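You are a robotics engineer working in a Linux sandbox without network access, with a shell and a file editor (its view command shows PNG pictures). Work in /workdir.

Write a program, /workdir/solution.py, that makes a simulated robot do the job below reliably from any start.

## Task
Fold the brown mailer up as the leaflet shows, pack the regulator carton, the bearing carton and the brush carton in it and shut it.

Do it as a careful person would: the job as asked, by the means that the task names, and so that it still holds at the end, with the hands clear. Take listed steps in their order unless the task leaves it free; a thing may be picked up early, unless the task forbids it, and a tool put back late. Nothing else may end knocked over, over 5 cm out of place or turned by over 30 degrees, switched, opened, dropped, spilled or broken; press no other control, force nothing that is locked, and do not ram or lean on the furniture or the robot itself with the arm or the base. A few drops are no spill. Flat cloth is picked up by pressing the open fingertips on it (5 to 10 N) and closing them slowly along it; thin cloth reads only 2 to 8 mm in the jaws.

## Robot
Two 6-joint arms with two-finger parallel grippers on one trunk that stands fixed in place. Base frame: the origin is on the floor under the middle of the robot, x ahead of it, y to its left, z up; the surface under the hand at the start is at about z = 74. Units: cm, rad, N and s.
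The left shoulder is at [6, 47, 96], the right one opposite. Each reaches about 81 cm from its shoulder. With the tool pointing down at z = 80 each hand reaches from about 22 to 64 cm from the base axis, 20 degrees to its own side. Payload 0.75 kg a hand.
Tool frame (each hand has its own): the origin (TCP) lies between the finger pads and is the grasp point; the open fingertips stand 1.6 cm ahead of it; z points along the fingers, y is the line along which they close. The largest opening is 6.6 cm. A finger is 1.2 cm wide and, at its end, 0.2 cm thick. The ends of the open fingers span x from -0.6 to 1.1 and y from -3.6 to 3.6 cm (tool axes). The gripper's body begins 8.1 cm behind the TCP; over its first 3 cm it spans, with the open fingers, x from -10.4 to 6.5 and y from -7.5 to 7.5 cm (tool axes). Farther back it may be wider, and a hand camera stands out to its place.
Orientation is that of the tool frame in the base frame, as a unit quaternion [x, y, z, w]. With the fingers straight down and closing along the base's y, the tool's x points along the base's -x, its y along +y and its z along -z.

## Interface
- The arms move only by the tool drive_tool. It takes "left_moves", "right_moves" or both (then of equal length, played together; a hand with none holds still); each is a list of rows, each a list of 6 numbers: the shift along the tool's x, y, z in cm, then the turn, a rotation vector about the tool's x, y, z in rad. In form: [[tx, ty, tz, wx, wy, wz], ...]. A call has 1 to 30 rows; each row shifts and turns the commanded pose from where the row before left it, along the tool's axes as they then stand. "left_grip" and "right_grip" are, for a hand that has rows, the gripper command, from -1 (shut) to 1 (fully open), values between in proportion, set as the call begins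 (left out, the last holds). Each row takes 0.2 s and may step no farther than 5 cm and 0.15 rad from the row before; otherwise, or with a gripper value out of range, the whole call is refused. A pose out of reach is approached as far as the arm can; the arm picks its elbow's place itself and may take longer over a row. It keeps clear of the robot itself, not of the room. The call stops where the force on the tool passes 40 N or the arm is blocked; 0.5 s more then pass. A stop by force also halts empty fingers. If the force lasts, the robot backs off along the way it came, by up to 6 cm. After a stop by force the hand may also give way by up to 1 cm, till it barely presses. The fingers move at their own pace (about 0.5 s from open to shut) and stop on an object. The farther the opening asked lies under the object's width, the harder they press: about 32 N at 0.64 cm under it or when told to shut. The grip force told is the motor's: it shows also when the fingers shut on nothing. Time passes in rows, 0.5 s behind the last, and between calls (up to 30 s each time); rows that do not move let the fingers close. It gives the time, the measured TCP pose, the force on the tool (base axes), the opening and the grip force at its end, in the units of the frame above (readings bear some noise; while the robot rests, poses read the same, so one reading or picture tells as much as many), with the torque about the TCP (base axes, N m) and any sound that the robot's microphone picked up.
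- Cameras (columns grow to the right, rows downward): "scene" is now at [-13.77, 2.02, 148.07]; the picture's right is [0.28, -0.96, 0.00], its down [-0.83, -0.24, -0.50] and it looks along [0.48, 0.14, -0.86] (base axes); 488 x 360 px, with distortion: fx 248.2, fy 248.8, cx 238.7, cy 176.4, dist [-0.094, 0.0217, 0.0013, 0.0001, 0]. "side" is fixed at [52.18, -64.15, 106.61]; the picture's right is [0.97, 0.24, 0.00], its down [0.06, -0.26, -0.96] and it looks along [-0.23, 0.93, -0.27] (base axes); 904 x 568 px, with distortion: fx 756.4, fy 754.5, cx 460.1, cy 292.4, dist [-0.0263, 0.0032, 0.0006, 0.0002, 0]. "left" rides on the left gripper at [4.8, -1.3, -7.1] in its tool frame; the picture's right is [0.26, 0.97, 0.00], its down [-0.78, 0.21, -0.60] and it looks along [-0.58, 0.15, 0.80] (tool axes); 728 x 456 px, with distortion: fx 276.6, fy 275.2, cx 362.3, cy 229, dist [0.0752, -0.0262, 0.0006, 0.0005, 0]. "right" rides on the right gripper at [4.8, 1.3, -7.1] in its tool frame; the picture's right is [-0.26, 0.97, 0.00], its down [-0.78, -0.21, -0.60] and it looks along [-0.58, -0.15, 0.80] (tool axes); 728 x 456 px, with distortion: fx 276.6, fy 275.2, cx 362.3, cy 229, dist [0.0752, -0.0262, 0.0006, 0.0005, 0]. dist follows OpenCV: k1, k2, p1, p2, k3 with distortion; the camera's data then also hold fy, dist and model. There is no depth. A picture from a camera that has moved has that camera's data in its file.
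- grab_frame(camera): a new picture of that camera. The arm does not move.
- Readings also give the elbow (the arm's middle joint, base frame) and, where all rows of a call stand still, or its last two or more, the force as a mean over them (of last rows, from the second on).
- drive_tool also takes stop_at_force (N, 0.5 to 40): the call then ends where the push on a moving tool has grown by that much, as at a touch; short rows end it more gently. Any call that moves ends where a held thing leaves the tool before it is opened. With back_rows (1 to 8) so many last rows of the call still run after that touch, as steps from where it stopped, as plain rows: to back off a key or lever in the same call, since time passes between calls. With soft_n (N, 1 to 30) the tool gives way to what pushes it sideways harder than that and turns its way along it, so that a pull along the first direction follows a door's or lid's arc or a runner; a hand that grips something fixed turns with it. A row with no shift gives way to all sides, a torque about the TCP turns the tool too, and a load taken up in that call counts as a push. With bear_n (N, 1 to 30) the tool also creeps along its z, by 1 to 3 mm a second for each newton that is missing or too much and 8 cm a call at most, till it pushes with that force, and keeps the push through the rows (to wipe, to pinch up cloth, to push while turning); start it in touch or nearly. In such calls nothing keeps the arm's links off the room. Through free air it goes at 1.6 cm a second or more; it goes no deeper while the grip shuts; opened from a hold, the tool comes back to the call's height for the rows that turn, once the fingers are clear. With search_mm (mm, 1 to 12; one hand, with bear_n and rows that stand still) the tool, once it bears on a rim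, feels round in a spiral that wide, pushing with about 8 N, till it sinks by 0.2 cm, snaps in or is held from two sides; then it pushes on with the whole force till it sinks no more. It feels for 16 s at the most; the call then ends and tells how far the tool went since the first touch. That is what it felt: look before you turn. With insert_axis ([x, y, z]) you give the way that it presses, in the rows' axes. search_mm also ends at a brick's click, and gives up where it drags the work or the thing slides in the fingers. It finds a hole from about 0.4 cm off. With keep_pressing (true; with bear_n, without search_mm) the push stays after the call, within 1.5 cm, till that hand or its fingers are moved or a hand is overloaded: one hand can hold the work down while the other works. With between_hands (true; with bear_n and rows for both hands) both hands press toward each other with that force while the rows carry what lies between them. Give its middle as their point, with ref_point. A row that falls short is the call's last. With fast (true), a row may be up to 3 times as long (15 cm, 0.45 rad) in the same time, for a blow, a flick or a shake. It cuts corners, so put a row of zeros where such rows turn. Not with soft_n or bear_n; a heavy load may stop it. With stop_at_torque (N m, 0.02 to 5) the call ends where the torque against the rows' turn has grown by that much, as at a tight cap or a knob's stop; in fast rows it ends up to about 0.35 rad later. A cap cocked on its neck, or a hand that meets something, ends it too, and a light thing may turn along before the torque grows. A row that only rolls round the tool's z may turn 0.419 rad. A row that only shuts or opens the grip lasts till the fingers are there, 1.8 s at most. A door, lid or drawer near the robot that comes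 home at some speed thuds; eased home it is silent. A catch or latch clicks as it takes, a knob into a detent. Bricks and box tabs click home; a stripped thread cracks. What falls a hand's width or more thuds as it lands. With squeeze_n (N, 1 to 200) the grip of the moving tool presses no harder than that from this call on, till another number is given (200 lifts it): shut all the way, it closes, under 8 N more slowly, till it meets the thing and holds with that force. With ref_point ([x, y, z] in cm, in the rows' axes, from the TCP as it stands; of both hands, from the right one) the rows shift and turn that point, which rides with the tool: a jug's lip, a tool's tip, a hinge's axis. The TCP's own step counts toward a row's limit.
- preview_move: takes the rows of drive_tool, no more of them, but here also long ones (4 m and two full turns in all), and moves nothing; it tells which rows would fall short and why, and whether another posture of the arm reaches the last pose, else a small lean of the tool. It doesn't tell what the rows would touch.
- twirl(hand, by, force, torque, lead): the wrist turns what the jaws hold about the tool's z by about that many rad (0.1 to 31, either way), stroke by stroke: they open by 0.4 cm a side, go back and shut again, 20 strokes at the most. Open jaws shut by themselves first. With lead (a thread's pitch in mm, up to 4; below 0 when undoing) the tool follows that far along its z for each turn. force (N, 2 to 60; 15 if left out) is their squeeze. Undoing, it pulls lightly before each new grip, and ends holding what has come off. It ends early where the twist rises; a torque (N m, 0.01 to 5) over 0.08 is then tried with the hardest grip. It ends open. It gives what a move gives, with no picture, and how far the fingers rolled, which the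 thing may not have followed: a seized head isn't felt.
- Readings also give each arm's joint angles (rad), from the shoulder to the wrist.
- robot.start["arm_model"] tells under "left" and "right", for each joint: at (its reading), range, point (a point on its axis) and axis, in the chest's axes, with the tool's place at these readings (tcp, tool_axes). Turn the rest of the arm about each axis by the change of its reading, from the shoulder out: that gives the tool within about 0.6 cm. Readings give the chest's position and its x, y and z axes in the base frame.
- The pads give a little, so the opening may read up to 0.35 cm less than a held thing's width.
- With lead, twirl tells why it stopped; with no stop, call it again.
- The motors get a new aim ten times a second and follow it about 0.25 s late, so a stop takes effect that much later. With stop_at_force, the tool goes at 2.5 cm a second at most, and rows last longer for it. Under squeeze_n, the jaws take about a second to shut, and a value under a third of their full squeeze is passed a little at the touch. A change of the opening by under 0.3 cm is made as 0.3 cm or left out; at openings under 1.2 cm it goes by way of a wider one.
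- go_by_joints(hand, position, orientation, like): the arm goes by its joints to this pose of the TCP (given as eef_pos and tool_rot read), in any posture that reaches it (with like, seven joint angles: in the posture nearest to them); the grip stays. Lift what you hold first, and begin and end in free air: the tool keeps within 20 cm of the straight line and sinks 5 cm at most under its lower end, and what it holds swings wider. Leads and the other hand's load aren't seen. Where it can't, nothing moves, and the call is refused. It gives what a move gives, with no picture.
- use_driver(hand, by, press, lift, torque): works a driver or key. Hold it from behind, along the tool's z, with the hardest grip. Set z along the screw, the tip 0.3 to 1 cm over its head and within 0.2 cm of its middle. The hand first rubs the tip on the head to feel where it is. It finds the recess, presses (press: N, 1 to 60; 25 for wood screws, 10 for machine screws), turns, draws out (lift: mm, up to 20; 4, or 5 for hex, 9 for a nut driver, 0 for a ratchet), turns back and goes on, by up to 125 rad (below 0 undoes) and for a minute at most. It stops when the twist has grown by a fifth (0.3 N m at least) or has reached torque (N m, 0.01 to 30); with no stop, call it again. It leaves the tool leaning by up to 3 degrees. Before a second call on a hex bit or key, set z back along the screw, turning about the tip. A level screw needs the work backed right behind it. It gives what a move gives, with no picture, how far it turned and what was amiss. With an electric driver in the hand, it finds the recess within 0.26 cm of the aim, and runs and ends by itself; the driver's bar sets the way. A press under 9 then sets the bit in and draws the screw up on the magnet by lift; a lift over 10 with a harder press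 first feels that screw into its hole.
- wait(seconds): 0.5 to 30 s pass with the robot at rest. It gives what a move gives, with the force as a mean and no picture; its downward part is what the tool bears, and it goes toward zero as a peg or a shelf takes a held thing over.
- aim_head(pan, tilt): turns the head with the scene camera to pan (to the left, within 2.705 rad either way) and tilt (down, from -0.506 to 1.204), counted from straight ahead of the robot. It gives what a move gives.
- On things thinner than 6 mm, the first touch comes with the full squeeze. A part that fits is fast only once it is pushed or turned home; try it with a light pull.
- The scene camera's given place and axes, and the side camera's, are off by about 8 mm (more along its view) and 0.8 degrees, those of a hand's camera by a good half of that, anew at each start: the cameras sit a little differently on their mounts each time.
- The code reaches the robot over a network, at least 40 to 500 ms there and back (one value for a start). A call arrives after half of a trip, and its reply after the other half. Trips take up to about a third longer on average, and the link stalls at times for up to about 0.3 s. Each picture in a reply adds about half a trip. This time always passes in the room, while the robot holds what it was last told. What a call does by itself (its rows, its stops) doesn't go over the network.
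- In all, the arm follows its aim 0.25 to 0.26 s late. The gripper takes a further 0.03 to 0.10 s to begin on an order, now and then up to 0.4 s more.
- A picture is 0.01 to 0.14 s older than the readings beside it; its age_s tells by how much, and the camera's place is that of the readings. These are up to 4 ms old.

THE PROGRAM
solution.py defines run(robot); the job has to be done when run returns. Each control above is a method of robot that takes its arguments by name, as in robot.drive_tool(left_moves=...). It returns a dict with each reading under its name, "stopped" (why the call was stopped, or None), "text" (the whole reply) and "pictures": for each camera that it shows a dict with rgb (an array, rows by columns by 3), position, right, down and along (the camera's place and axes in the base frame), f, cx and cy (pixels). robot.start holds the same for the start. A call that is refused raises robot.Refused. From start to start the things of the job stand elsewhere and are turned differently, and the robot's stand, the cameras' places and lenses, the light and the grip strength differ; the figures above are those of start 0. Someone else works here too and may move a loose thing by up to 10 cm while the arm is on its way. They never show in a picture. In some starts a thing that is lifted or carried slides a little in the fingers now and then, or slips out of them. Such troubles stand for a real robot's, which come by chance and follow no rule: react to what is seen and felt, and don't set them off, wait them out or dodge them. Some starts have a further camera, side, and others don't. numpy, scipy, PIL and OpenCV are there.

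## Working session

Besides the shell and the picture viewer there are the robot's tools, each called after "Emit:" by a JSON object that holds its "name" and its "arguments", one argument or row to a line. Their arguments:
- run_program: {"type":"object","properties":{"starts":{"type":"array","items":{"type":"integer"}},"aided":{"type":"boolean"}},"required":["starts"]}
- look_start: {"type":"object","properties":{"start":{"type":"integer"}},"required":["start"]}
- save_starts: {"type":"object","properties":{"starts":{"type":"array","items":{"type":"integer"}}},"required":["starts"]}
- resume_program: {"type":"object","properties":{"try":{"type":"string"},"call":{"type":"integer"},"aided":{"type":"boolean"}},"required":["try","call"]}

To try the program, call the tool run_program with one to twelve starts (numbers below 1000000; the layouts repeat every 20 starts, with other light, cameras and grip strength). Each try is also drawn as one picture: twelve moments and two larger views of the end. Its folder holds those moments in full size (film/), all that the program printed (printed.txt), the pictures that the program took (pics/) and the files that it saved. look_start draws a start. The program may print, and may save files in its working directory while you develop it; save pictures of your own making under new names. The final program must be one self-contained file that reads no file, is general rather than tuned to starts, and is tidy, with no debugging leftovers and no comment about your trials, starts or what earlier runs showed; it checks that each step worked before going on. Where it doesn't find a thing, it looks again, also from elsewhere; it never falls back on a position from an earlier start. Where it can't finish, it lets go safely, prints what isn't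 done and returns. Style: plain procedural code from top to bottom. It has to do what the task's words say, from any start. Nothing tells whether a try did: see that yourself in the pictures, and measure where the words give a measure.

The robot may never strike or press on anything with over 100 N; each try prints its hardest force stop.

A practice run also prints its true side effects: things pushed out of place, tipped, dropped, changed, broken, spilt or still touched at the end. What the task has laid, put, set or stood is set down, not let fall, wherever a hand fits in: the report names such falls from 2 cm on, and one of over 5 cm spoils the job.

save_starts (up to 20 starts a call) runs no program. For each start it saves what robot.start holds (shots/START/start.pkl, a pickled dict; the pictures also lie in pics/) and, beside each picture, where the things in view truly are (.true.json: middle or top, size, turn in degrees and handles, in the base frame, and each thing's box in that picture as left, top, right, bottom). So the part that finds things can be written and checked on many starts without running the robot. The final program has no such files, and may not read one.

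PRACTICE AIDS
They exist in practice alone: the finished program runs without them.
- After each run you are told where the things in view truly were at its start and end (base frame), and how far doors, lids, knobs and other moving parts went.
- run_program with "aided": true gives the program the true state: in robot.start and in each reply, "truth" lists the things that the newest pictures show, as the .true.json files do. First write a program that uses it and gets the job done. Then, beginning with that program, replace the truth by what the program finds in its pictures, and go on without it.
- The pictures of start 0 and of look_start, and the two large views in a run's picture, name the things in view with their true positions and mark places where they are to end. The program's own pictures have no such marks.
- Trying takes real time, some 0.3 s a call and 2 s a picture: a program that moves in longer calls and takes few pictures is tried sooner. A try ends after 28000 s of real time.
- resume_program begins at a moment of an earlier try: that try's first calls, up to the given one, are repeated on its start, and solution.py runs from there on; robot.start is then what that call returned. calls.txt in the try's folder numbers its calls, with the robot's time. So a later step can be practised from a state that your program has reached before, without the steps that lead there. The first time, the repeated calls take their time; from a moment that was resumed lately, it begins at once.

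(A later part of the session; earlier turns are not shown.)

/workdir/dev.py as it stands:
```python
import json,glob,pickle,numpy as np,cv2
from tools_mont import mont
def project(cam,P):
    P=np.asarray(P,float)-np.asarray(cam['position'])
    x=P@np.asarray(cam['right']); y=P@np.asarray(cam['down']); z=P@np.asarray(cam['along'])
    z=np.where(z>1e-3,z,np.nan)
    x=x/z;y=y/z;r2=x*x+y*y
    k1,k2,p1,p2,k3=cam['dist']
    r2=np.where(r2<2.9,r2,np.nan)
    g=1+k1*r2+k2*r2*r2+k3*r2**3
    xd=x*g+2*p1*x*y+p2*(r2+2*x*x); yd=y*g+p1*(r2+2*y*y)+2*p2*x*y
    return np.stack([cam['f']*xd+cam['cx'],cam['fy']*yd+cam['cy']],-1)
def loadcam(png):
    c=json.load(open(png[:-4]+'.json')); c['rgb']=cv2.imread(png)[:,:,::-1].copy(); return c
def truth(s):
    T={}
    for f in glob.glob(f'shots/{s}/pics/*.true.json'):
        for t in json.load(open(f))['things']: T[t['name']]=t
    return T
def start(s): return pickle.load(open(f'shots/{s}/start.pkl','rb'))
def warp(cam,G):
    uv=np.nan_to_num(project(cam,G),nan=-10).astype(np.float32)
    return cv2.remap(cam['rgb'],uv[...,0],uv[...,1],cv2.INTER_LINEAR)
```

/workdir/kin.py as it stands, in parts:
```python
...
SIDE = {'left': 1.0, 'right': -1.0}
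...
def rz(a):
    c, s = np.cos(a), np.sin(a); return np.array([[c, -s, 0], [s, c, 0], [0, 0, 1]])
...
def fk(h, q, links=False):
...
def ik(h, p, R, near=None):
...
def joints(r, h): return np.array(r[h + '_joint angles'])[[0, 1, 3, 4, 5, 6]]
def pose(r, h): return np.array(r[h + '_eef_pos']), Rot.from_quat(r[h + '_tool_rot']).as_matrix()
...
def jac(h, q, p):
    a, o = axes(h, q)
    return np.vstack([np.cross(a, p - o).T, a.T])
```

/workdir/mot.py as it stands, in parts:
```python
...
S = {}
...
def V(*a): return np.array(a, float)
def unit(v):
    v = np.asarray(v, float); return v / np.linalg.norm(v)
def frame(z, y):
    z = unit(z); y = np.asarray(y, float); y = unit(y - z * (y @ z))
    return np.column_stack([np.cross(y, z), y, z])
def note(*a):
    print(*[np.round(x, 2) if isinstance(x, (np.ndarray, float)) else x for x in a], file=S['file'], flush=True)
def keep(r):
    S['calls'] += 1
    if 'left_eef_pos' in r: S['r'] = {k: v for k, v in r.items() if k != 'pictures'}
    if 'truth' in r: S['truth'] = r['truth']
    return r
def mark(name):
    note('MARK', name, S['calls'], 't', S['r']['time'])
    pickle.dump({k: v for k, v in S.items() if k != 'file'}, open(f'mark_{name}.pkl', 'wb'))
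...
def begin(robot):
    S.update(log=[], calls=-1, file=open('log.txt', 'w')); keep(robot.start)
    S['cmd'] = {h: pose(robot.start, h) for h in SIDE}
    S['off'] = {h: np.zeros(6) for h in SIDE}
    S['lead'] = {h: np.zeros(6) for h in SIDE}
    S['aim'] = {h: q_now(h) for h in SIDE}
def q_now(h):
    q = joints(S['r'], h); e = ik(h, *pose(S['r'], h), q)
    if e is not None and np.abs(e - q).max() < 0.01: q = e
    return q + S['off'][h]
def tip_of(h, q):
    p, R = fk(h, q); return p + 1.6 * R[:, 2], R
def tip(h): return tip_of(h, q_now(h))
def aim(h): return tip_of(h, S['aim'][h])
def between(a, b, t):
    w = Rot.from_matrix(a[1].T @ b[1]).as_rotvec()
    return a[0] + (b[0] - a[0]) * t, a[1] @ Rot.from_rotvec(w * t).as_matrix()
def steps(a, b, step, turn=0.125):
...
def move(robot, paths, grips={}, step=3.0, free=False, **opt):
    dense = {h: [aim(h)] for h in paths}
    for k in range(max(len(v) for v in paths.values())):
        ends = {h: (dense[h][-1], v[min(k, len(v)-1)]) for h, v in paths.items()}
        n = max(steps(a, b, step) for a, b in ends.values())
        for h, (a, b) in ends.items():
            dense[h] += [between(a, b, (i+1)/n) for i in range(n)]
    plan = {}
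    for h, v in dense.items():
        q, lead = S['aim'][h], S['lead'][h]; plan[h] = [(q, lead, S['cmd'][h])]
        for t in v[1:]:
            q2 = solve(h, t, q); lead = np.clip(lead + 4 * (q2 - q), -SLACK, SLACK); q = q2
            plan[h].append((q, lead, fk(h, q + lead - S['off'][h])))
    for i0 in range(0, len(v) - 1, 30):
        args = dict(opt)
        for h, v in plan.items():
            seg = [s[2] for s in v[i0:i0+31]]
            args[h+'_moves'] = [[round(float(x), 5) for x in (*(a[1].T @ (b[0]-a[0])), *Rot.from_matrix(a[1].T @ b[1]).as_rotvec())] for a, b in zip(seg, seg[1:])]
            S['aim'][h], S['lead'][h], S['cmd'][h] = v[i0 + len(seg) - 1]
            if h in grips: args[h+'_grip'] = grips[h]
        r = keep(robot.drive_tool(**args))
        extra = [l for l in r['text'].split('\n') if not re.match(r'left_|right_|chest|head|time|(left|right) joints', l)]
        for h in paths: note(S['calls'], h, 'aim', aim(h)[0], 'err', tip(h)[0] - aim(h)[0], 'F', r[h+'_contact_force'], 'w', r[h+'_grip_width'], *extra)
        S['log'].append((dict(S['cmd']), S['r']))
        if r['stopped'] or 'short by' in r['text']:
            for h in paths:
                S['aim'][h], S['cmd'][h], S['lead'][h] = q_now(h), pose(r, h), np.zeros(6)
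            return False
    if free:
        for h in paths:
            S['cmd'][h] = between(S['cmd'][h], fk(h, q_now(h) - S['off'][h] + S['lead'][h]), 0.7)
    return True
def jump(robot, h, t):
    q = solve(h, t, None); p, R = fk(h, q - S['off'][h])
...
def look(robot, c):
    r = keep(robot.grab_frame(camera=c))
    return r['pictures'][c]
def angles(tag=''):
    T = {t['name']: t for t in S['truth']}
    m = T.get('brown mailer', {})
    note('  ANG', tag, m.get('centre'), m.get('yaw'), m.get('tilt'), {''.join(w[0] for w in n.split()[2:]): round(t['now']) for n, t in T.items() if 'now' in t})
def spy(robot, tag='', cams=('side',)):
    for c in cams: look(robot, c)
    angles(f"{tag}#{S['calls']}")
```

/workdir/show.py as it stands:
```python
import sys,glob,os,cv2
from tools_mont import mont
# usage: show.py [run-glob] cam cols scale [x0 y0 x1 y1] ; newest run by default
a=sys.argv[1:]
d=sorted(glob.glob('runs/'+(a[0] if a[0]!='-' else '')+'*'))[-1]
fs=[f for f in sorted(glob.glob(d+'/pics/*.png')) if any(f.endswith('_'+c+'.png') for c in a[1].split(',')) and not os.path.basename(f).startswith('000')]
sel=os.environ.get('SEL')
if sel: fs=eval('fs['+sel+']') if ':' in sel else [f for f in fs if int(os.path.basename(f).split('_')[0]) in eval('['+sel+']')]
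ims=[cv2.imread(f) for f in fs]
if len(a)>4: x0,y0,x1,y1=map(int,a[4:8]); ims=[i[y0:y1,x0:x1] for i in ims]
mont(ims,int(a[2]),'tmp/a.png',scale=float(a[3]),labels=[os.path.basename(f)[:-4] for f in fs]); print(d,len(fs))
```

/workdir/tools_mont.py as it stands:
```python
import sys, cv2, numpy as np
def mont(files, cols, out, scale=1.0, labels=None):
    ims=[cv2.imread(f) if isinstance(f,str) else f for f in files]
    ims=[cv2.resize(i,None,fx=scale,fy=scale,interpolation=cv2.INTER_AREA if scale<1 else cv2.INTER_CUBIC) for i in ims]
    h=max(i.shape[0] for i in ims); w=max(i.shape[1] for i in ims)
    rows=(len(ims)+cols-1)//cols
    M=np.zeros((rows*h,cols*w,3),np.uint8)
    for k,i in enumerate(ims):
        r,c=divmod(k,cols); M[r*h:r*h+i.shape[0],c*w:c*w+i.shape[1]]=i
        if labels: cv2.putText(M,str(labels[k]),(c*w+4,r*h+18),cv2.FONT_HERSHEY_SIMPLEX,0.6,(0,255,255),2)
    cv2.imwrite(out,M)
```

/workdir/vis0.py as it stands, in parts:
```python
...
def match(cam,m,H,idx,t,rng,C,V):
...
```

```bash
cd /workdir; d=$(ls -d runs/* | tail -1); python3 - <<E
from dev import *
from kin import *
np.set_printoptions(linewidth=200,suppress=True)
L=pickle.load(open('$d/mark_a.pkl','rb'))['log']
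for h in SIDE:
    for i in [3,4,5,6,7,8,9,13,14,15,16,18,19,20,21,22,23,24]:
        cmd,r=L[i]
        q=ik(h,*pose(r,h),joints(r,h)); qc=ik(h,*cmd[h],q)
        print(h[0],i+1,((qc-q)*1000).round(),(-jac(h,q,pose(r,h)[0]).T@np.r_[np.array(r[h+'_contact_force'])/100,r[h+'_moment']]).round(2))
    J=jac(h,q,pose(r,h)[0]+1.6*pose(r,h)[1][:,2])[:3]/100
    print(np.linalg.inv(J@np.diag(1/np.array([43,265,227,10.4,37,10.4]))@J.T).round()/100)
E
```

```text
l 4 [-3. 12.  0. -7. -4. 11.] [-0.25  0.87  0.22  0.   -0.21  0.07]
l 5 [ -1.   4.   4.   4. -13.  -7.] [-0.63  0.68 -0.75  0.1  -0.7   0.06]
l 6 [-0. 11. -2. -8. -4.  4.] [-0.41  0.45 -0.1   0.05 -0.3   0.07]
l 7 [-0. 11. -3. -5. -3.  6.] [ 0.22  0.65 -0.26  0.13 -0.27  0.06]
l 8 [-0. 15. -3. -3. -3.  2.] [ 0.44  2.2  -0.24  0.06 -0.59 -0.01]
l 9 [ 1. 21. -5. -5. -6.  3.] [-0.19  4.88 -0.46  0.01 -1.52  0.03]
l 10 [  1.  25.   0.  -2. -10.  -1.] [-0.04  5.99 -0.46 -0.03 -1.78 -0.  ]
l 14 [ 11.  19.  31.  -4.  -1. -17.] [ 0.44  7.71  7.16 -1.27  1.33 -0.03]
l 15 [ 19.   7.  19.  10.  -3. -20.] [ 1.48  4.07  4.39 -0.63  1.23 -0.03]
l 16 [  2.  29.  -4.   4. -17.  -1.] [-0.07  6.91 -0.35 -0.11 -1.94 -0.05]
l 17 [  9.  26.   2.   4. -16.  -6.] [ 0.53  7.41 -0.27 -0.04 -1.86 -0.02]
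l 19 [-14.  24.  20. -13.   8. -13.] [-1.37  7.23  6.54 -1.37  0.55 -0.03]
l 20 [-0. 29. -5. -5.  2. -4.] [ 0.21  5.8   0.71 -0.27 -1.   -0.08]
l 21 [ 0.  1.  4. -7.  6. -2.] [-0.58  2.47  2.58 -0.58  0.37 -0.03]
l 22 [-0. -3.  5. -8.  9.  1.] [ 0.3   2.17  2.87 -0.58  0.81 -0.08]
l 23 [-0. -6.  6. -6. 12.  2.] [ 0.34  1.43  2.33 -0.38  0.85 -0.01]
l 24 [  1. -11.   6. -14.  12.  11.] [ 0.44  1.18  2.39 -0.36  0.99  0.  ]
l 25 [  1. -17.   2. -11.   9.  14.] [ 0.28 -0.12  1.36 -0.24  0.76 -0.04]
[[ 4.06 -4.61 -4.78]
 [-4.61  9.27  8.32]
 [-4.78  8.32 13.96]]
r 4 [-5. 13.  5.  0.  0.  1.] [-0.08  0.82  0.88 -0.05  0.16  0.04]
r 5 [  4.   9.   5.  -5. -13.  14.] [ 0.26  0.48 -0.26  0.12 -0.23  0.04]
r 6 [ 3.  9.  2. -1. -0. -1.] [ 0.33  0.07 -0.31  0.14 -0.11  0.05]
r 7 [ 4.  7.  3.  4. -4. -6.] [ 0.04  0.39 -1.2   0.16 -0.68  0.04]
r 8 [  5.  15.   0.   9. -11. -12.] [ 0.54  2.94 -2.4   0.29 -1.53 -0.01]
r 9 [  7.  24.  -3.  13. -18. -16.] [ 0.22  5.37 -3.2   0.33 -2.46  0.03]
r 10 [  8.  31.  -4.  26. -29. -29.] [ 0.36  7.2  -3.84  0.44 -3.05  0.06]
r 14 [ 22.  28.  12. -13.  -7.  23.] [ 1.13  8.04  3.19 -0.15 -0.09  0.03]
r 15 [ 25.   7.  21.  12.   4. -12.] [ 1.55  3.35  4.75 -0.26  1.79 -0.03]
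r 16 [  9.  33. -17. -19.  -4.  15.] [ 0.87  7.22 -2.02  0.17 -2.13 -0.1 ]
r 17 [ 18.  33. -13.   9. -16.  -9.] [ 0.89  7.44 -3.75  0.33 -2.99 -0.11]
r 19 [ -8.  30.   7.  -5.  -6. -11.] [-0.52  9.49  2.09 -0.41 -1.47 -0.04]
r 20 [  7.  33. -12.  17. -11. -24.] [ 0.35  7.72 -3.53  0.22 -3.08 -0.08]
r 21 [ 6.  4. -6.  8. -4. -3.] [ 0.91  2.62 -2.13  0.39 -1.4   0.05]
r 22 [ 3. -4. -3.  5.  9. -8.] [ 0.24 -0.32 -0.1   0.02  0.16 -0.03]
r 23 [  4. -14.   0.  -7.  13.   4.] [ 0.42 -0.32  0.68 -0.02  0.56 -0.03]
r 24 [  2. -18.   2. -12.  17.  13.] [ 0.14 -0.89  0.46 -0.09  0.48 -0.07]
r 25 [  2. -14.  -0.  -9.  16.   7.] [ 0.12 -0.78  0.51 -0.03  0.52 -0.01]
[[ 5.61  3.54 -7.8 ]
 [ 3.54  6.44 -8.09]
 [-7.8  -8.09 27.15]]
```

```bash
cd /workdir; python3 - <<'E'
s=open('mot.py').read()
s=s.replace("""    q = joints(S['r'], h); e = ik(h, *pose(S['r'], h), q)
    if e is not None and np.abs(e - q).max() < 0.01: q = e
    return q + S['off'][h]""","""    q = joints(S['r'], h); p = fk(h, q)[0]
    return q + np.linalg.pinv(jac(h, q, p)[:3], 0.05) @ (S['r'][h + '_eef_pos'] - p) + S['off'][h]""")
s=s.replace("SLACK =","STIFF = np.array([55., 280., 220., 12., 60., 10.])\nSLACK =")
s=s.replace("""    return a[0] + (b[0] - a[0]) * t, a[1] @ Rot.from_rotvec(w * t).as_matrix()""","""    fa, fb = [x[2] if len(x) > 2 else np.zeros(3) for x in (a, b)]
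    return a[0] + (b[0] - a[0]) * t, a[1] @ Rot.from_rotvec(w * t).as_matrix(), fa + (fb - fa) * t""")
s=s.replace("def aim(h): return tip_of(h, S['aim'][h])","def aim(h): return (*tip_of(h, S['aim'][h]), S['push'][h])")
s=s.replace("    S['aim'] = {h: q_now(h) for h in SIDE}","    S['aim'] = {h: q_now(h) for h in SIDE}\n    S['push'] = {h: np.zeros(3) for h in SIDE}")
s=s.replace("plan[h] = [(q, lead, S['cmd'][h])]","plan[h] = [(q, lead, S['cmd'][h], None)]")
s=s.replace("plan[h].append((q, lead, fk(h, q + lead - S['off'][h])))","plan[h].append((q, lead, fk(h, q + lead - S['off'][h] + jac(h, q, t[0])[:3].T @ t[2] / 100 / STIFF), t[2]))")
s=s.replace("S['aim'][h], S['lead'][h], S['cmd'][h] = v[i0","S['aim'][h], S['lead'][h], S['cmd'][h], S['push'][h] = v[i0")
s=s.replace("""                S['aim'][h], S['cmd'][h], S['lead'][h] = q_now(h), pose(r, h), np.zeros(6)
""","""                S['aim'][h], S['cmd'][h], S['lead'][h], S['push'][h] = q_now(h), pose(r, h), np.zeros(6), np.zeros(3)
""")
s=s.replace("if not re.match(r'left_","if not re.match(r'stops so far|left_").replace("r[h+'_grip_width'], *extra)","r[h+'_grip_width'], *[e[:90] for e in extra])")
s=s.replace("0.7)\n    return True","0.7)[:2]\n    return True")
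s+='''
def touch(robot, h, depth=1.5, way=(0, 0, -1), force=6):
    p, R, _ = aim(h)
    hit = not move(robot, {h: [(p + unit(way) * depth, R)]}, step=0.15, stop_at_force=force)
    note('  touch', hit, tip(h)[0])
    return tip(h)[0]
def press(robot, h, force):
    move(robot, {h: [(*tip(h), V(0, 0, -force))]})
'''
open('mot.py','w').write(s)
E
cat > solution.py <<'E'
import sys; sys.path.insert(0,'/workdir')
from mot import *
def run(robot):
    begin(robot)
    S['off']={'left':np.radians([0.3,-0.3,0.3,-0.4,-0.9,-0.6]),'right':np.radians([-1.5,0.7,-1,2.1,2.6,0.7])}
    B=rz(np.radians(-92.65)); C=V(35.5,1.3,74.0)
    W=lambda p,z,y:(C+B@V(*p),B@frame(z,y))
    D=frame((0,0,-1),(0,1,0))
    move(robot,{'left':[(V(35,12,92),D)],'right':[(V(35,-25,90),D)]},{'left':-1,'right':-1},free=True)
    hold=lambda z,u=0,v=0:W((-3+u,v,z),(0.6,0,-1),(-1,0,0))
    push=lambda u,z,t=0.5:W((u,0,z),(-t,0,-1),(-1,0,0))
    for z in (4,1.2):
        move(robot,{'left':[hold(z)],'right':[push(24.2,z-0.3)]},free=True)
    touch(robot,'left'); press(robot,'left',12)
    z0=touch(robot,'right')[2]-74
    mark('a')
    move(robot,{'right':[push(24.2,z0+0.05),push(22.8,z0+0.1)]},step=0.4)
    spy(robot,'edge',('right',))
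    arc=lambda a,r=14.0:push(8.82+r*np.cos(np.radians(a)),z0+0.1+r*np.sin(np.radians(a)))
    move(robot,{'right':[arc(4),arc(8),arc(12)]},step=0.5); spy(robot,'12',('right',))
    move(robot,{'right':[arc(20,13),arc(30,11)]},step=1); spy(robot,'30',('right',))
    move(robot,{'right':[arc(45,9),arc(60,6),arc(75,6)]},step=1); spy(robot,'75',('right',))
    mark('b')
    move(robot,{'right':[arc(45,6),arc(20,10)]},step=1); spy(robot,'back',('right',))
    move(robot,{'right':[arc(45,6),arc(75,6),arc(95,6)]},step=1); spy(robot,'95',('right',))
    move(robot,{'right':[arc(45,6),arc(20,10)]},step=1); spy(robot,'back',('right',))
    keep(robot.wait(seconds=10)); spy(robot,'later',('right','side'))
E
```

```text
(no output)
```

Emit:
{"name": "run_program", "arguments": {
  "starts": [10],
  "aided": true
}}

```text
start 10: the program ran to its end; ended at 38 s after 23 calls; force stops 0; side effects: mailer is still touched; picture: runs/007_start10/film.png
truly, at the start (base frame, cm): brown mailer middle [35.5, 1.3, 74.1], turned -93.0 degrees; regulator carton middle [36.8, -30.8, 75.0], turned 1.0 degrees; brown mailer inside top [35.9, 1.3, 74.3], turned -93.0 degrees; bearing carton middle [62.8, -21.8, 74.8], turned 87.0 degrees; brush carton middle [48.1, -28.0, 74.8], turned 67.0 degrees; brown mailer front wall middle [26.4, 1.7, 74.1], turned to -0.0 degrees (shut 90.0, open 0.0); brown mailer back wall middle [44.6, 0.9, 74.1], turned to -0.0 degrees (shut 90.0, open 0.0); brown mailer right outer wall middle [34.9, -10.9, 74.1], turned to -0.0 degrees (shut 90.0, open 0.0); brown mailer left outer wall middle [36.0, 13.6, 74.1], turned to -0.0 degrees (shut 90.0, open 0.0); large heat sink middle [39.2, -43.3, 75.4], turned -84.0 degrees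; brown mailer right front ear middle [26.0, -9.3, 74.1], turned to -0.0 degrees (shut 90.0, open 0.0); brown mailer right back ear middle [43.9, -10.1, 74.1], turned to 0.0 degrees (shut 90.0, open 0.0); brown mailer left front ear middle [27.0, 12.7, 74.1], turned to -0.0 degrees (shut 90.0, open 0.0); lead frame middle [49.9, -44.6, 74.4], turned -98.0 degrees; brown mailer left back ear middle [44.9, 11.9, 74.1], turned to 0.0 degrees (shut 90.0, open 0.0); brown mailer right wall top middle [34.8, -14.7, 74.1], turned to 0.0 degrees (shut 90.0, open 0.0)
truly, at the end (base frame, cm): brown mailer middle [35.5, 1.4, 74.1], turned -93.0 degrees; regulator carton middle [36.8, -30.8, 75.0], turned 1.0 degrees; brown mailer inside top [35.9, 1.4, 74.3], turned -93.0 degrees; bearing carton middle [62.8, -21.8, 74.8], turned 87.0 degrees; brush carton middle [48.1, -28.0, 74.8], turned 67.0 degrees; brown mailer right inner wall middle [34.6, -18.4, 74.1], turned to 0.0 degrees (shut 90.0, open 0.0); brown mailer right wall top middle [34.7, -14.7, 74.1], turned to -0.0 degrees (shut 90.0, open 0.0); brown mailer right outer wall middle [34.9, -10.9, 74.1], turned to 0.0 degrees (shut 90.0, open 0.0); brown mailer left outer wall middle [36.0, 13.7, 74.1], turned to 0.0 degrees (shut 90.0, open 0.0); brown mailer back wall middle [44.6, 1.0, 74.1], turned to -0.0 degrees (shut 90.0, open 0.0); brown mailer front wall middle [26.4, 1.8, 74.1], turned to -0.0 degrees (shut 90.0, open 0.0); brown mailer left back ear middle [44.9, 12.0, 74.2], turned to 0.0 degrees (shut 90.0, open 0.0); brown mailer left front ear middle [27.0, 12.8, 74.2], turned to 0.0 degrees (shut 90.0, open 0.0); brown mailer left wall top middle [36.2, 17.4, 74.1], turned to -0.0 degrees (shut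 90.0, open 0.0); brown mailer right front ear middle [26.0, -9.2, 74.1], turned to 0.0 degrees (shut 90.0, open 0.0); brown mailer right back ear middle [43.9, -10.0, 74.1], turned to 0.0 degrees (shut 90.0, open 0.0)
truly, parts that move: brown mailer front wall turns from 90 (shut) to 0 (open) degrees: -0 at the start, -0 to -0 on the way, -0 at the end; brown mailer back wall turns from 90 (shut) to 0 (open) degrees: -0 at the start, -0 to -0 on the way, -0 at the end; brown mailer right outer wall turns from 90 (shut) to 0 (open) degrees: -0 at the start, -0 to -0 on the way, 0 at the end; brown mailer left outer wall turns from 90 (shut) to 0 (open) degrees: -0 at the start, -0 to -0 on the way, 0 at the end; brown mailer right front ear turns from 90 (shut) to 0 (open) degrees: -0 at the start, -0 to -0 on the way, 0 at the end; brown mailer right back ear turns from 90 (shut) to 0 (open) degrees: 0 at the start, 0 to 0 on the way, 0 at the end; brown mailer left front ear turns from 90 (shut) to 0 (open) degrees: -0 at the start, -0 to -0 on the way, 0 at the end; brown mailer left back ear turns from 90 (shut) to 0 (open) degrees: 0 at the start, 0 to 0 on the way, 0 at the end
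```

```bash
cd /workdir; cat $(ls -d runs/* | tail -1)/log.txt; python3 show.py - right,side 3 0.7
```

```text
1 left aim [35. 12. 92.] err [ 0.14  0.12 -0.32] F [3.7, -4.1, -0.1] w 0.0
1 right aim [ 35. -25.  90.] err [ 0.13 -0.14 -0.18] F [0.2, 0.8, 1.9] w 0.0
2 left aim [35.64  4.3  78.  ] err [-0.18 -0.29  0.32] F [0.0, -0.1, 1.4] w 0.0
2 right aim [ 34.38 -22.87  77.7 ] err [0.04 0.01 0.11] F [0.3, 0.4, 1.5] w 0.0
3 left aim [35.64  4.3  75.2 ] err [ 0.03 -0.08  0.18] F [-1.6, 1.7, 1.5] w 0.0
3 right aim [ 34.38 -22.87  74.9 ] err [0.09 0.01 0.14] F [0.1, 0.1, 2.8] w 0.0
4 left aim [35.64  4.3  73.7 ] err [ 0.21 -0.16  0.8 ] F [0.6, -1.2, 3.7] w 0.0 stopped in row 9 (left hand): the force on the tool changed by as much as was asked; the c
  touch True [35.85  4.13 74.5 ]
5 left aim [35.85  4.13 74.5 ] err [-0.02  0.05  0.01] F [3.3, -7.6, 11.0] w 0.0
6 right aim [ 34.38 -22.87  73.4 ] err [0.5  0.08 0.51] F [-2.3, -1.4, 4.8] w 0.0 stopped in row 10 (right hand): the force on the tool changed by as much as was asked; the
  touch True [ 34.88 -22.8   73.91]
MARK a 6 t 10.4
7 right aim [ 34.45 -21.48  74.01] err [ 0.35 -0.22 -0.07] F [-1.1, -2.8, 0.4] w 0.0
  ANG edge#8 [35.5, 1.4, 74.2] -93.0 0 {'riw': 0, 'rwt': 0, 'low': 0, 'bw': 0, 'fw': 0, 'lbe': 0, 'row': 0, 'lfe': 0, 'lwt': 0, 'rbe': 0, 'rfe': 0}
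9 right aim [ 34.46 -21.19  76.92] err [ 0.04 -0.03 -0.21] F [-0.8, -0.5, -3.3] w 0.0
  ANG 12#10 [35.5, 1.4, 74.1] -93.0 0 {'riw': 0, 'rwt': 0, 'low': 0, 'bw': 0, 'fw': 0, 'lbe': 0, 'lfe': 0, 'row': 0, 'lwt': 0, 'rbe': 0, 'rfe': 0}
11 right aim [ 34.65 -17.03  79.51] err [-0.04  0.03 -0.14] F [-2.5, -1.3, 0.3] w 0.0
  ANG 30#12 [35.5, 1.4, 74.1] -93.0 0 {'riw': 0, 'rwt': 0, 'low': 0, 'row': 0, 'bw': 0, 'fw': 0, 'lbe': 0, 'lfe': 0, 'lwt': 0, 'rbe': 0, 'rfe': 0}
13 right aim [35.02 -9.06 79.81] err [ 0.03 -0.09 -0.14] F [-3.1, -3.7, -0.1] w 0.0
  ANG 75#14 [35.5, 1.4, 74.1] -93.0 0 {'row': 0, 'rwt': 0, 'low': 0, 'bw': 0, 'fw': 0, 'riw': 0, 'rbe': 0, 'rfe': 0, 'lbe': 0, 'lfe': 0, 'lwt': 0}
MARK b 14 t 18.6
15 right aim [ 34.66 -16.9   77.43] err [-0.06 -0.09 -0.37] F [2.7, 3.5, -2.4] w 0.0
  ANG back#16 [35.5, 1.4, 74.1] -93.0 0 {'riw': 0, 'rwt': 0, 'row': 0, 'low': 0, 'bw': 0, 'fw': 0, 'lbe': 0, 'lfe': 0, 'lwt': 0, 'rfe': 0, 'rbe': 0}
17 right aim [35.12 -6.99 79.99] err [-0.02 -0.22 -0.06] F [-3.6, -2.6, 0.8] w 0.0
  ANG 95#18 [35.5, 1.4, 74.1] -93.0 0 {'row': 0, 'low': 0, 'bw': 0, 'rwt': 0, 'fw': 0, 'lbe': 0, 'rbe': 0, 'lfe': 0, 'rfe': 0, 'lwt': 0, 'riw': 0}
19 right aim [ 34.66 -16.9   77.43] err [-0.03 -0.06 -0.35] F [2.3, 1.3, -1.8] w 0.0
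  ANG back#20 [35.5, 1.4, 74.1] -93.0 0 {'riw': 0, 'rwt': 0, 'row': 0, 'low': 0, 'bw': 0, 'fw': 0, 'lbe': 0, 'lfe': 0, 'lwt': 0, 'rbe': 0, 'rfe': 0}
  ANG later#23 [35.5, 1.4, 74.1] -93.0 0 {'riw': 0, 'rwt': 0, 'row': 0, 'low': 0, 'bw': 0, 'fw': 0, 'lbe': 0, 'lfe': 0, 'lwt': 0, 'rfe': 0, 'rbe': 0}
runs/007_start10 9
```

View /workdir/tmp/a.png

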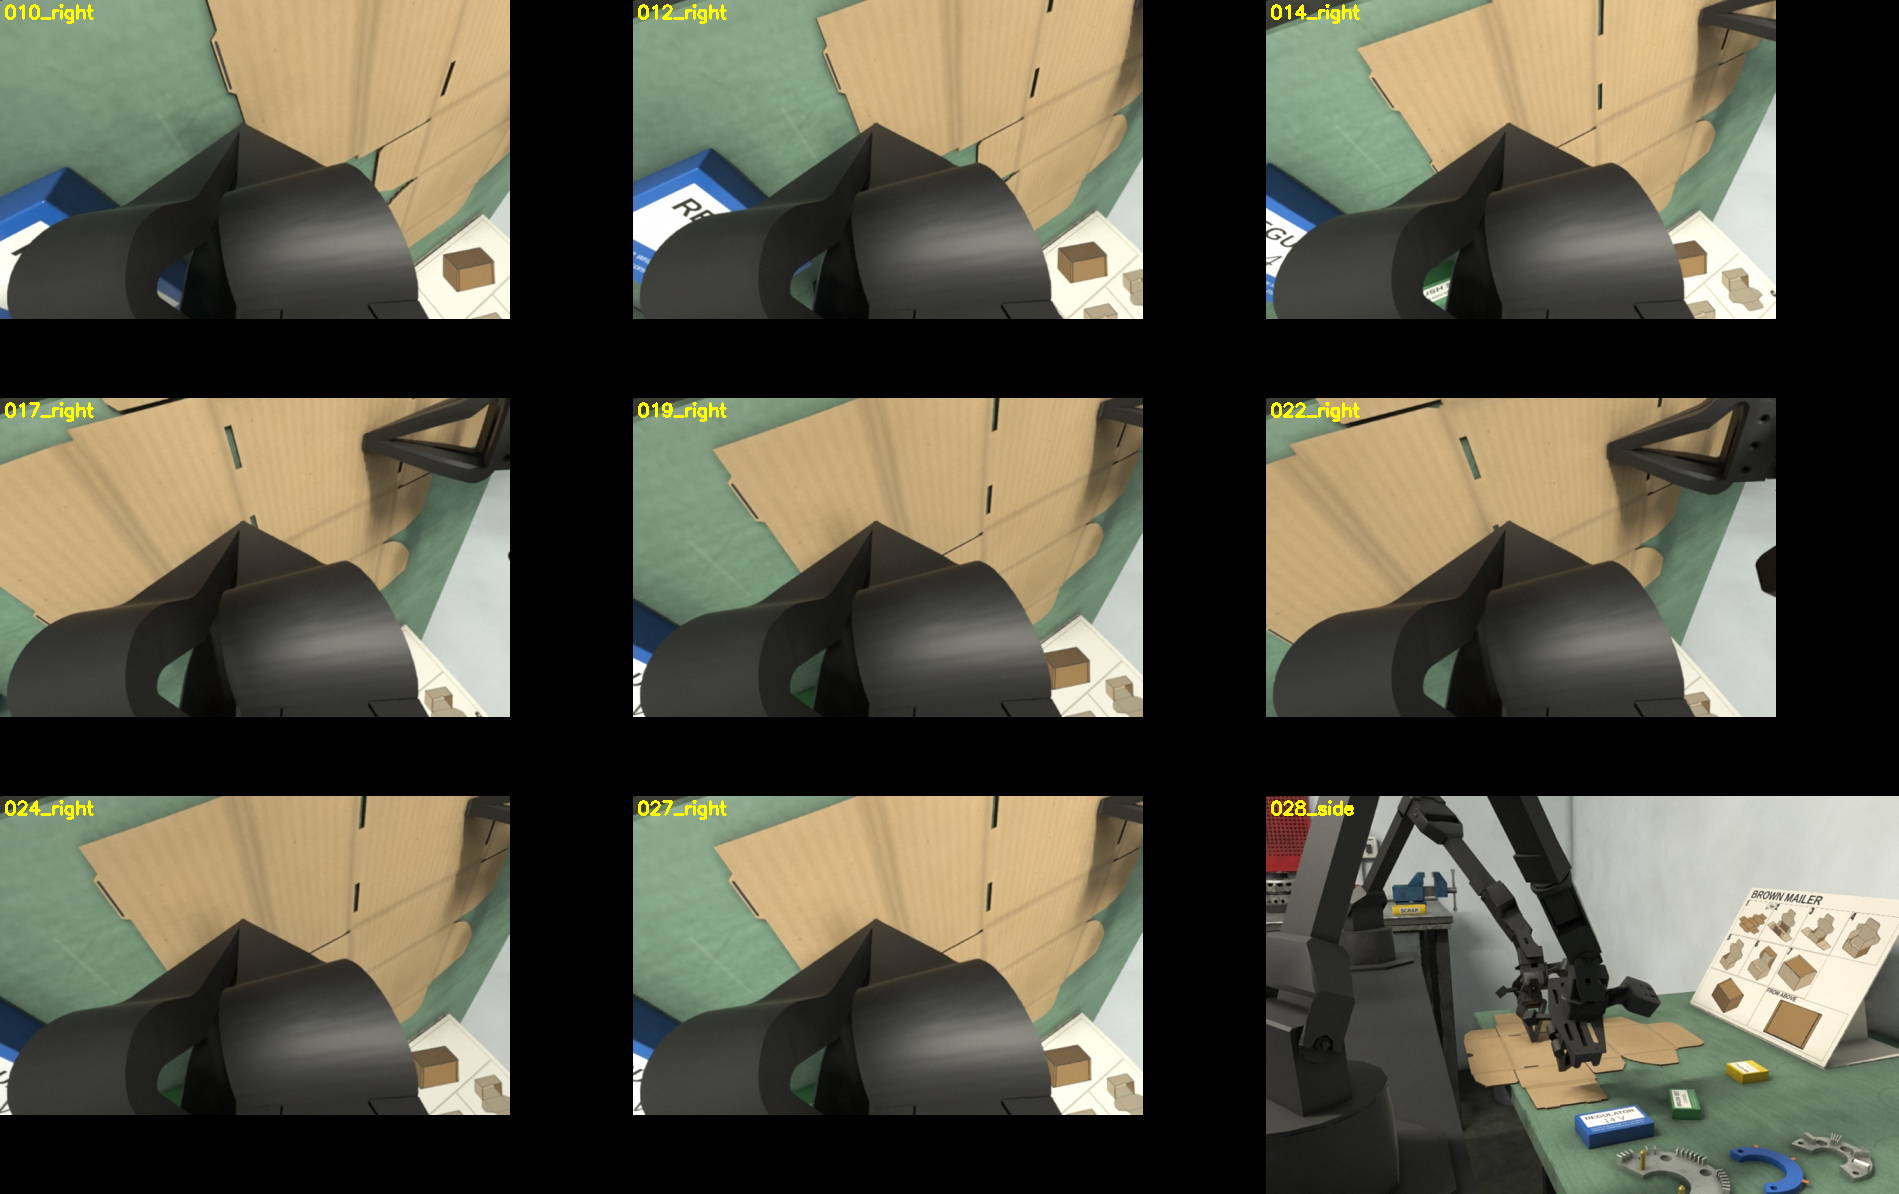

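```bash
cd /workdir; python3 - <<'E'
s=open('mot.py').read()
s=s.replace("""                S['aim'][h], S['cmd'][h], S['lead'][h], S['push'][h] = q_now(h), pose(r, h), np.zeros(6), np.zeros(3)
""","""                S['aim'][h], S['cmd'][h], S['lead'][h], S['push'][h] = q_now(h), pose(r, h), np.zeros(6), np.zeros(3)
                row = re.search(r'in row (\\d+)', r['text'])
                if row and "row's line" in r['text']:
                    a, b = [s[2] for s in plan[h][i0 + int(row[1]) - 1:][:2]]
                    d = b[0] - a[0]
                    S['cmd'][h] = (a[0] + d * (d @ (pose(r, h)[0] - a[0])) / (d @ d + 1e-9), b[1])
""")
open('mot.py','w').write(s)
E
cat > solution.py <<'E'
import sys; sys.path.insert(0,'/workdir')
from mot import *
def run(robot):
    begin(robot)
    S['off']={'left':np.radians([0.3,-0.3,0.3,-0.4,-0.9,-0.6]),'right':np.radians([-1.5,0.7,-1,2.1,2.6,0.7])}
    B=rz(np.radians(-92.65)); C=V(35.5,1.3,74.0)
    W=lambda p,z,y,f=(0,0,0):(C+B@V(*p),B@frame(z,y),B@V(*f))
    D=frame((0,0,-1),(0,1,0))
    move(robot,{'left':[(V(35,12,92),D)],'right':[(V(35,-25,90),D)]},{'left':-1,'right':-1},free=True)
    hold=lambda z,u=0,v=0:W((-3+u,v,z),(0.6,0,-1),(-1,0,0))
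    for z in (4,1.2):
        move(robot,{'left':[hold(z)]},free=True)
    touch(robot,'left'); press(robot,'left',15)
    look(robot,'scene')
    for t,F in ((0.5,8),(0.8,8),(0.1,8),(0.5,14)):
        push=lambda u,z,f=(0,0,0):W((u,0,z),(-t,0,-1),(-1,0,0),f)
        for z in (4,1.2):
            move(robot,{'right':[push(24.2,z-0.3)]},free=True)
        z0=touch(robot,'right')[2]-74
        move(robot,{'right':[push(24.2,z0+0.05),push(23.2,z0+0.05),push(23.2,z0+0.05,(-F,0,0))]},step=0.4)
        angles()
        arc=lambda a,r=14.4,F=F:push(8.82+r*np.cos(np.radians(a)),z0+0.05+r*np.sin(np.radians(a)),(-F*np.cos(np.radians(a)),0,-F*np.sin(np.radians(a))))
        for a in (1.5,3,6,10):
            move(robot,{'right':[arc(a)]},step=0.3); angles()
        spy(robot,'10',('right',))
        T={t['name']:t for t in S['truth']}
        if T['brown mailer right inner wall']['centre'][2]>75: break
    mark('b')
E
```

```text
(no output)
```

Emit:
{"name": "run_program", "arguments": {
  "starts": [10],
  "aided": true
}}

```text
start 10: the program ran to its end; ended at 51 s after 42 calls; force stops 0; side effects: mailer is still touched; picture: runs/008_start10/film.png
truly, at the start (base frame, cm): brown mailer middle [35.5, 1.3, 74.1], turned -93.0 degrees; regulator carton middle [36.8, -30.8, 75.0], turned 1.0 degrees; brown mailer inside top [35.9, 1.3, 74.3], turned -93.0 degrees; bearing carton middle [62.8, -21.8, 74.8], turned 87.0 degrees; brush carton middle [48.1, -28.0, 74.8], turned 67.0 degrees; brown mailer front wall middle [26.4, 1.7, 74.1], turned to -0.0 degrees (shut 90.0, open 0.0); brown mailer back wall middle [44.6, 0.9, 74.1], turned to -0.0 degrees (shut 90.0, open 0.0); brown mailer right outer wall middle [34.9, -10.9, 74.1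], turned to -0.0 degrees (shut 90.0, open 0.0); brown mailer left outer wall middle [36.0, 13.6, 74.1], turned to -0.0 degrees (shut 90.0, open 0.0); large heat sink middle [39.2, -43.3, 75.4], turned -84.0 degrees; brown mailer right front ear middle [26.0, -9.3, 74.1], turned to -0.0 degrees (shut 90.0, open 0.0); brown mailer right back ear middle [43.9, -10.1, 74.1], turned to 0.0 degrees (shut 90.0, open 0.0); brown mailer left front ear middle [27.0, 12.7, 74.1], turned to -0.0 degrees (shut 90.0, open 0.0); lead frame middle [49.9, -44.6, 74.4], turned -98.0 degrees; brown mailer left back ear middle [44.9, 11.9, 74.1], turned to 0.0 degrees (shut 90.0, open 0.0); brown mailer right wall top middle [34.8, -14.7, 74.1], turned to 0.0 degrees (shut 90.0, open 0.0)
truly, at the end (base frame, cm): brown mailer middle [35.7, 3.1, 74.1], turned -94.0 degrees; regulator carton middle [36.8, -30.8, 75.0], turned 1.0 degrees; brown mailer inside top [36.1, 3.1, 74.3], turned -94.0 degrees; bearing carton middle [62.8, -21.8, 74.8], turned 87.0 degrees; brush carton middle [48.1, -28.0, 74.8], turned 67.0 degrees; brown mailer right inner wall middle [34.3, -16.6, 74.3], turned to 0.4 degrees (shut 90.0, open 0.0); brown mailer right wall top middle [34.5, -12.9, 74.2], turned to 0.5 degrees (shut 90.0, open 0.0); brown mailer back wall middle [44.8, 2.5, 74.1], turned to -0.0 degrees (shut 90.0, open 0.0); brown mailer front wall middle [26.7, 3.8, 74.2], turned to 0.1 degrees (shut 90.0, open 0.0); brown mailer left outer wall middle [36.6, 15.4, 74.1], turned to -0.0 degrees (shut 90.0, open 0.0); brown mailer right outer wall middle [34.8, -9.1, 74.2], turned to 0.5 degrees (shut 90.0, open 0.0); brown mailer left back ear middle [45.5, 13.4, 74.2], turned to 0.0 degrees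 (shut 90.0, open 0.0); brown mailer left front ear middle [27.6, 14.8, 74.2], turned to 0.0 degrees (shut 90.0, open 0.0); brown mailer left wall top middle [36.9, 19.2, 74.2], turned to 0.0 degrees (shut 90.0, open 0.0); brown mailer right front ear middle [26.0, -7.2, 74.2], turned to 0.0 degrees (shut 90.0, open 0.0); brown mailer right back ear middle [43.8, -8.5, 74.2], turned to 0.0 degrees (shut 90.0, open 0.0)
truly, parts that move: brown mailer front wall turns from 90 (shut) to 0 (open) degrees: -0 at the start, -0 to 0.1 on the way, 0.1 at the end; brown mailer back wall turns from 90 (shut) to 0 (open) degrees: -0 at the start, -0 to -0 on the way, -0 at the end; brown mailer right outer wall turns from 90 (shut) to 0 (open) degrees: -0 at the start, -0 to 0.5 on the way, 0.5 at the end; brown mailer left outer wall turns from 90 (shut) to 0 (open) degrees: -0 at the start, -0 to -0 on the way, -0 at the end; brown mailer right front ear turns from 90 (shut) to 0 (open) degrees: -0 at the start, -0 to -0 on the way, 0 at the end; brown mailer right back ear turns from 90 (shut) to 0 (open) degrees: 0 at the start, 0 to 0 on the way, 0 at the end; brown mailer left front ear turns from 90 (shut) to 0 (open) degrees: -0 at the start, -0 to -0 on the way, 0 at the end; brown mailer left back ear turns from 90 (shut) to 0 (open) degrees: 0 at the start, 0 to 0 on the way, 0 at the end
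```

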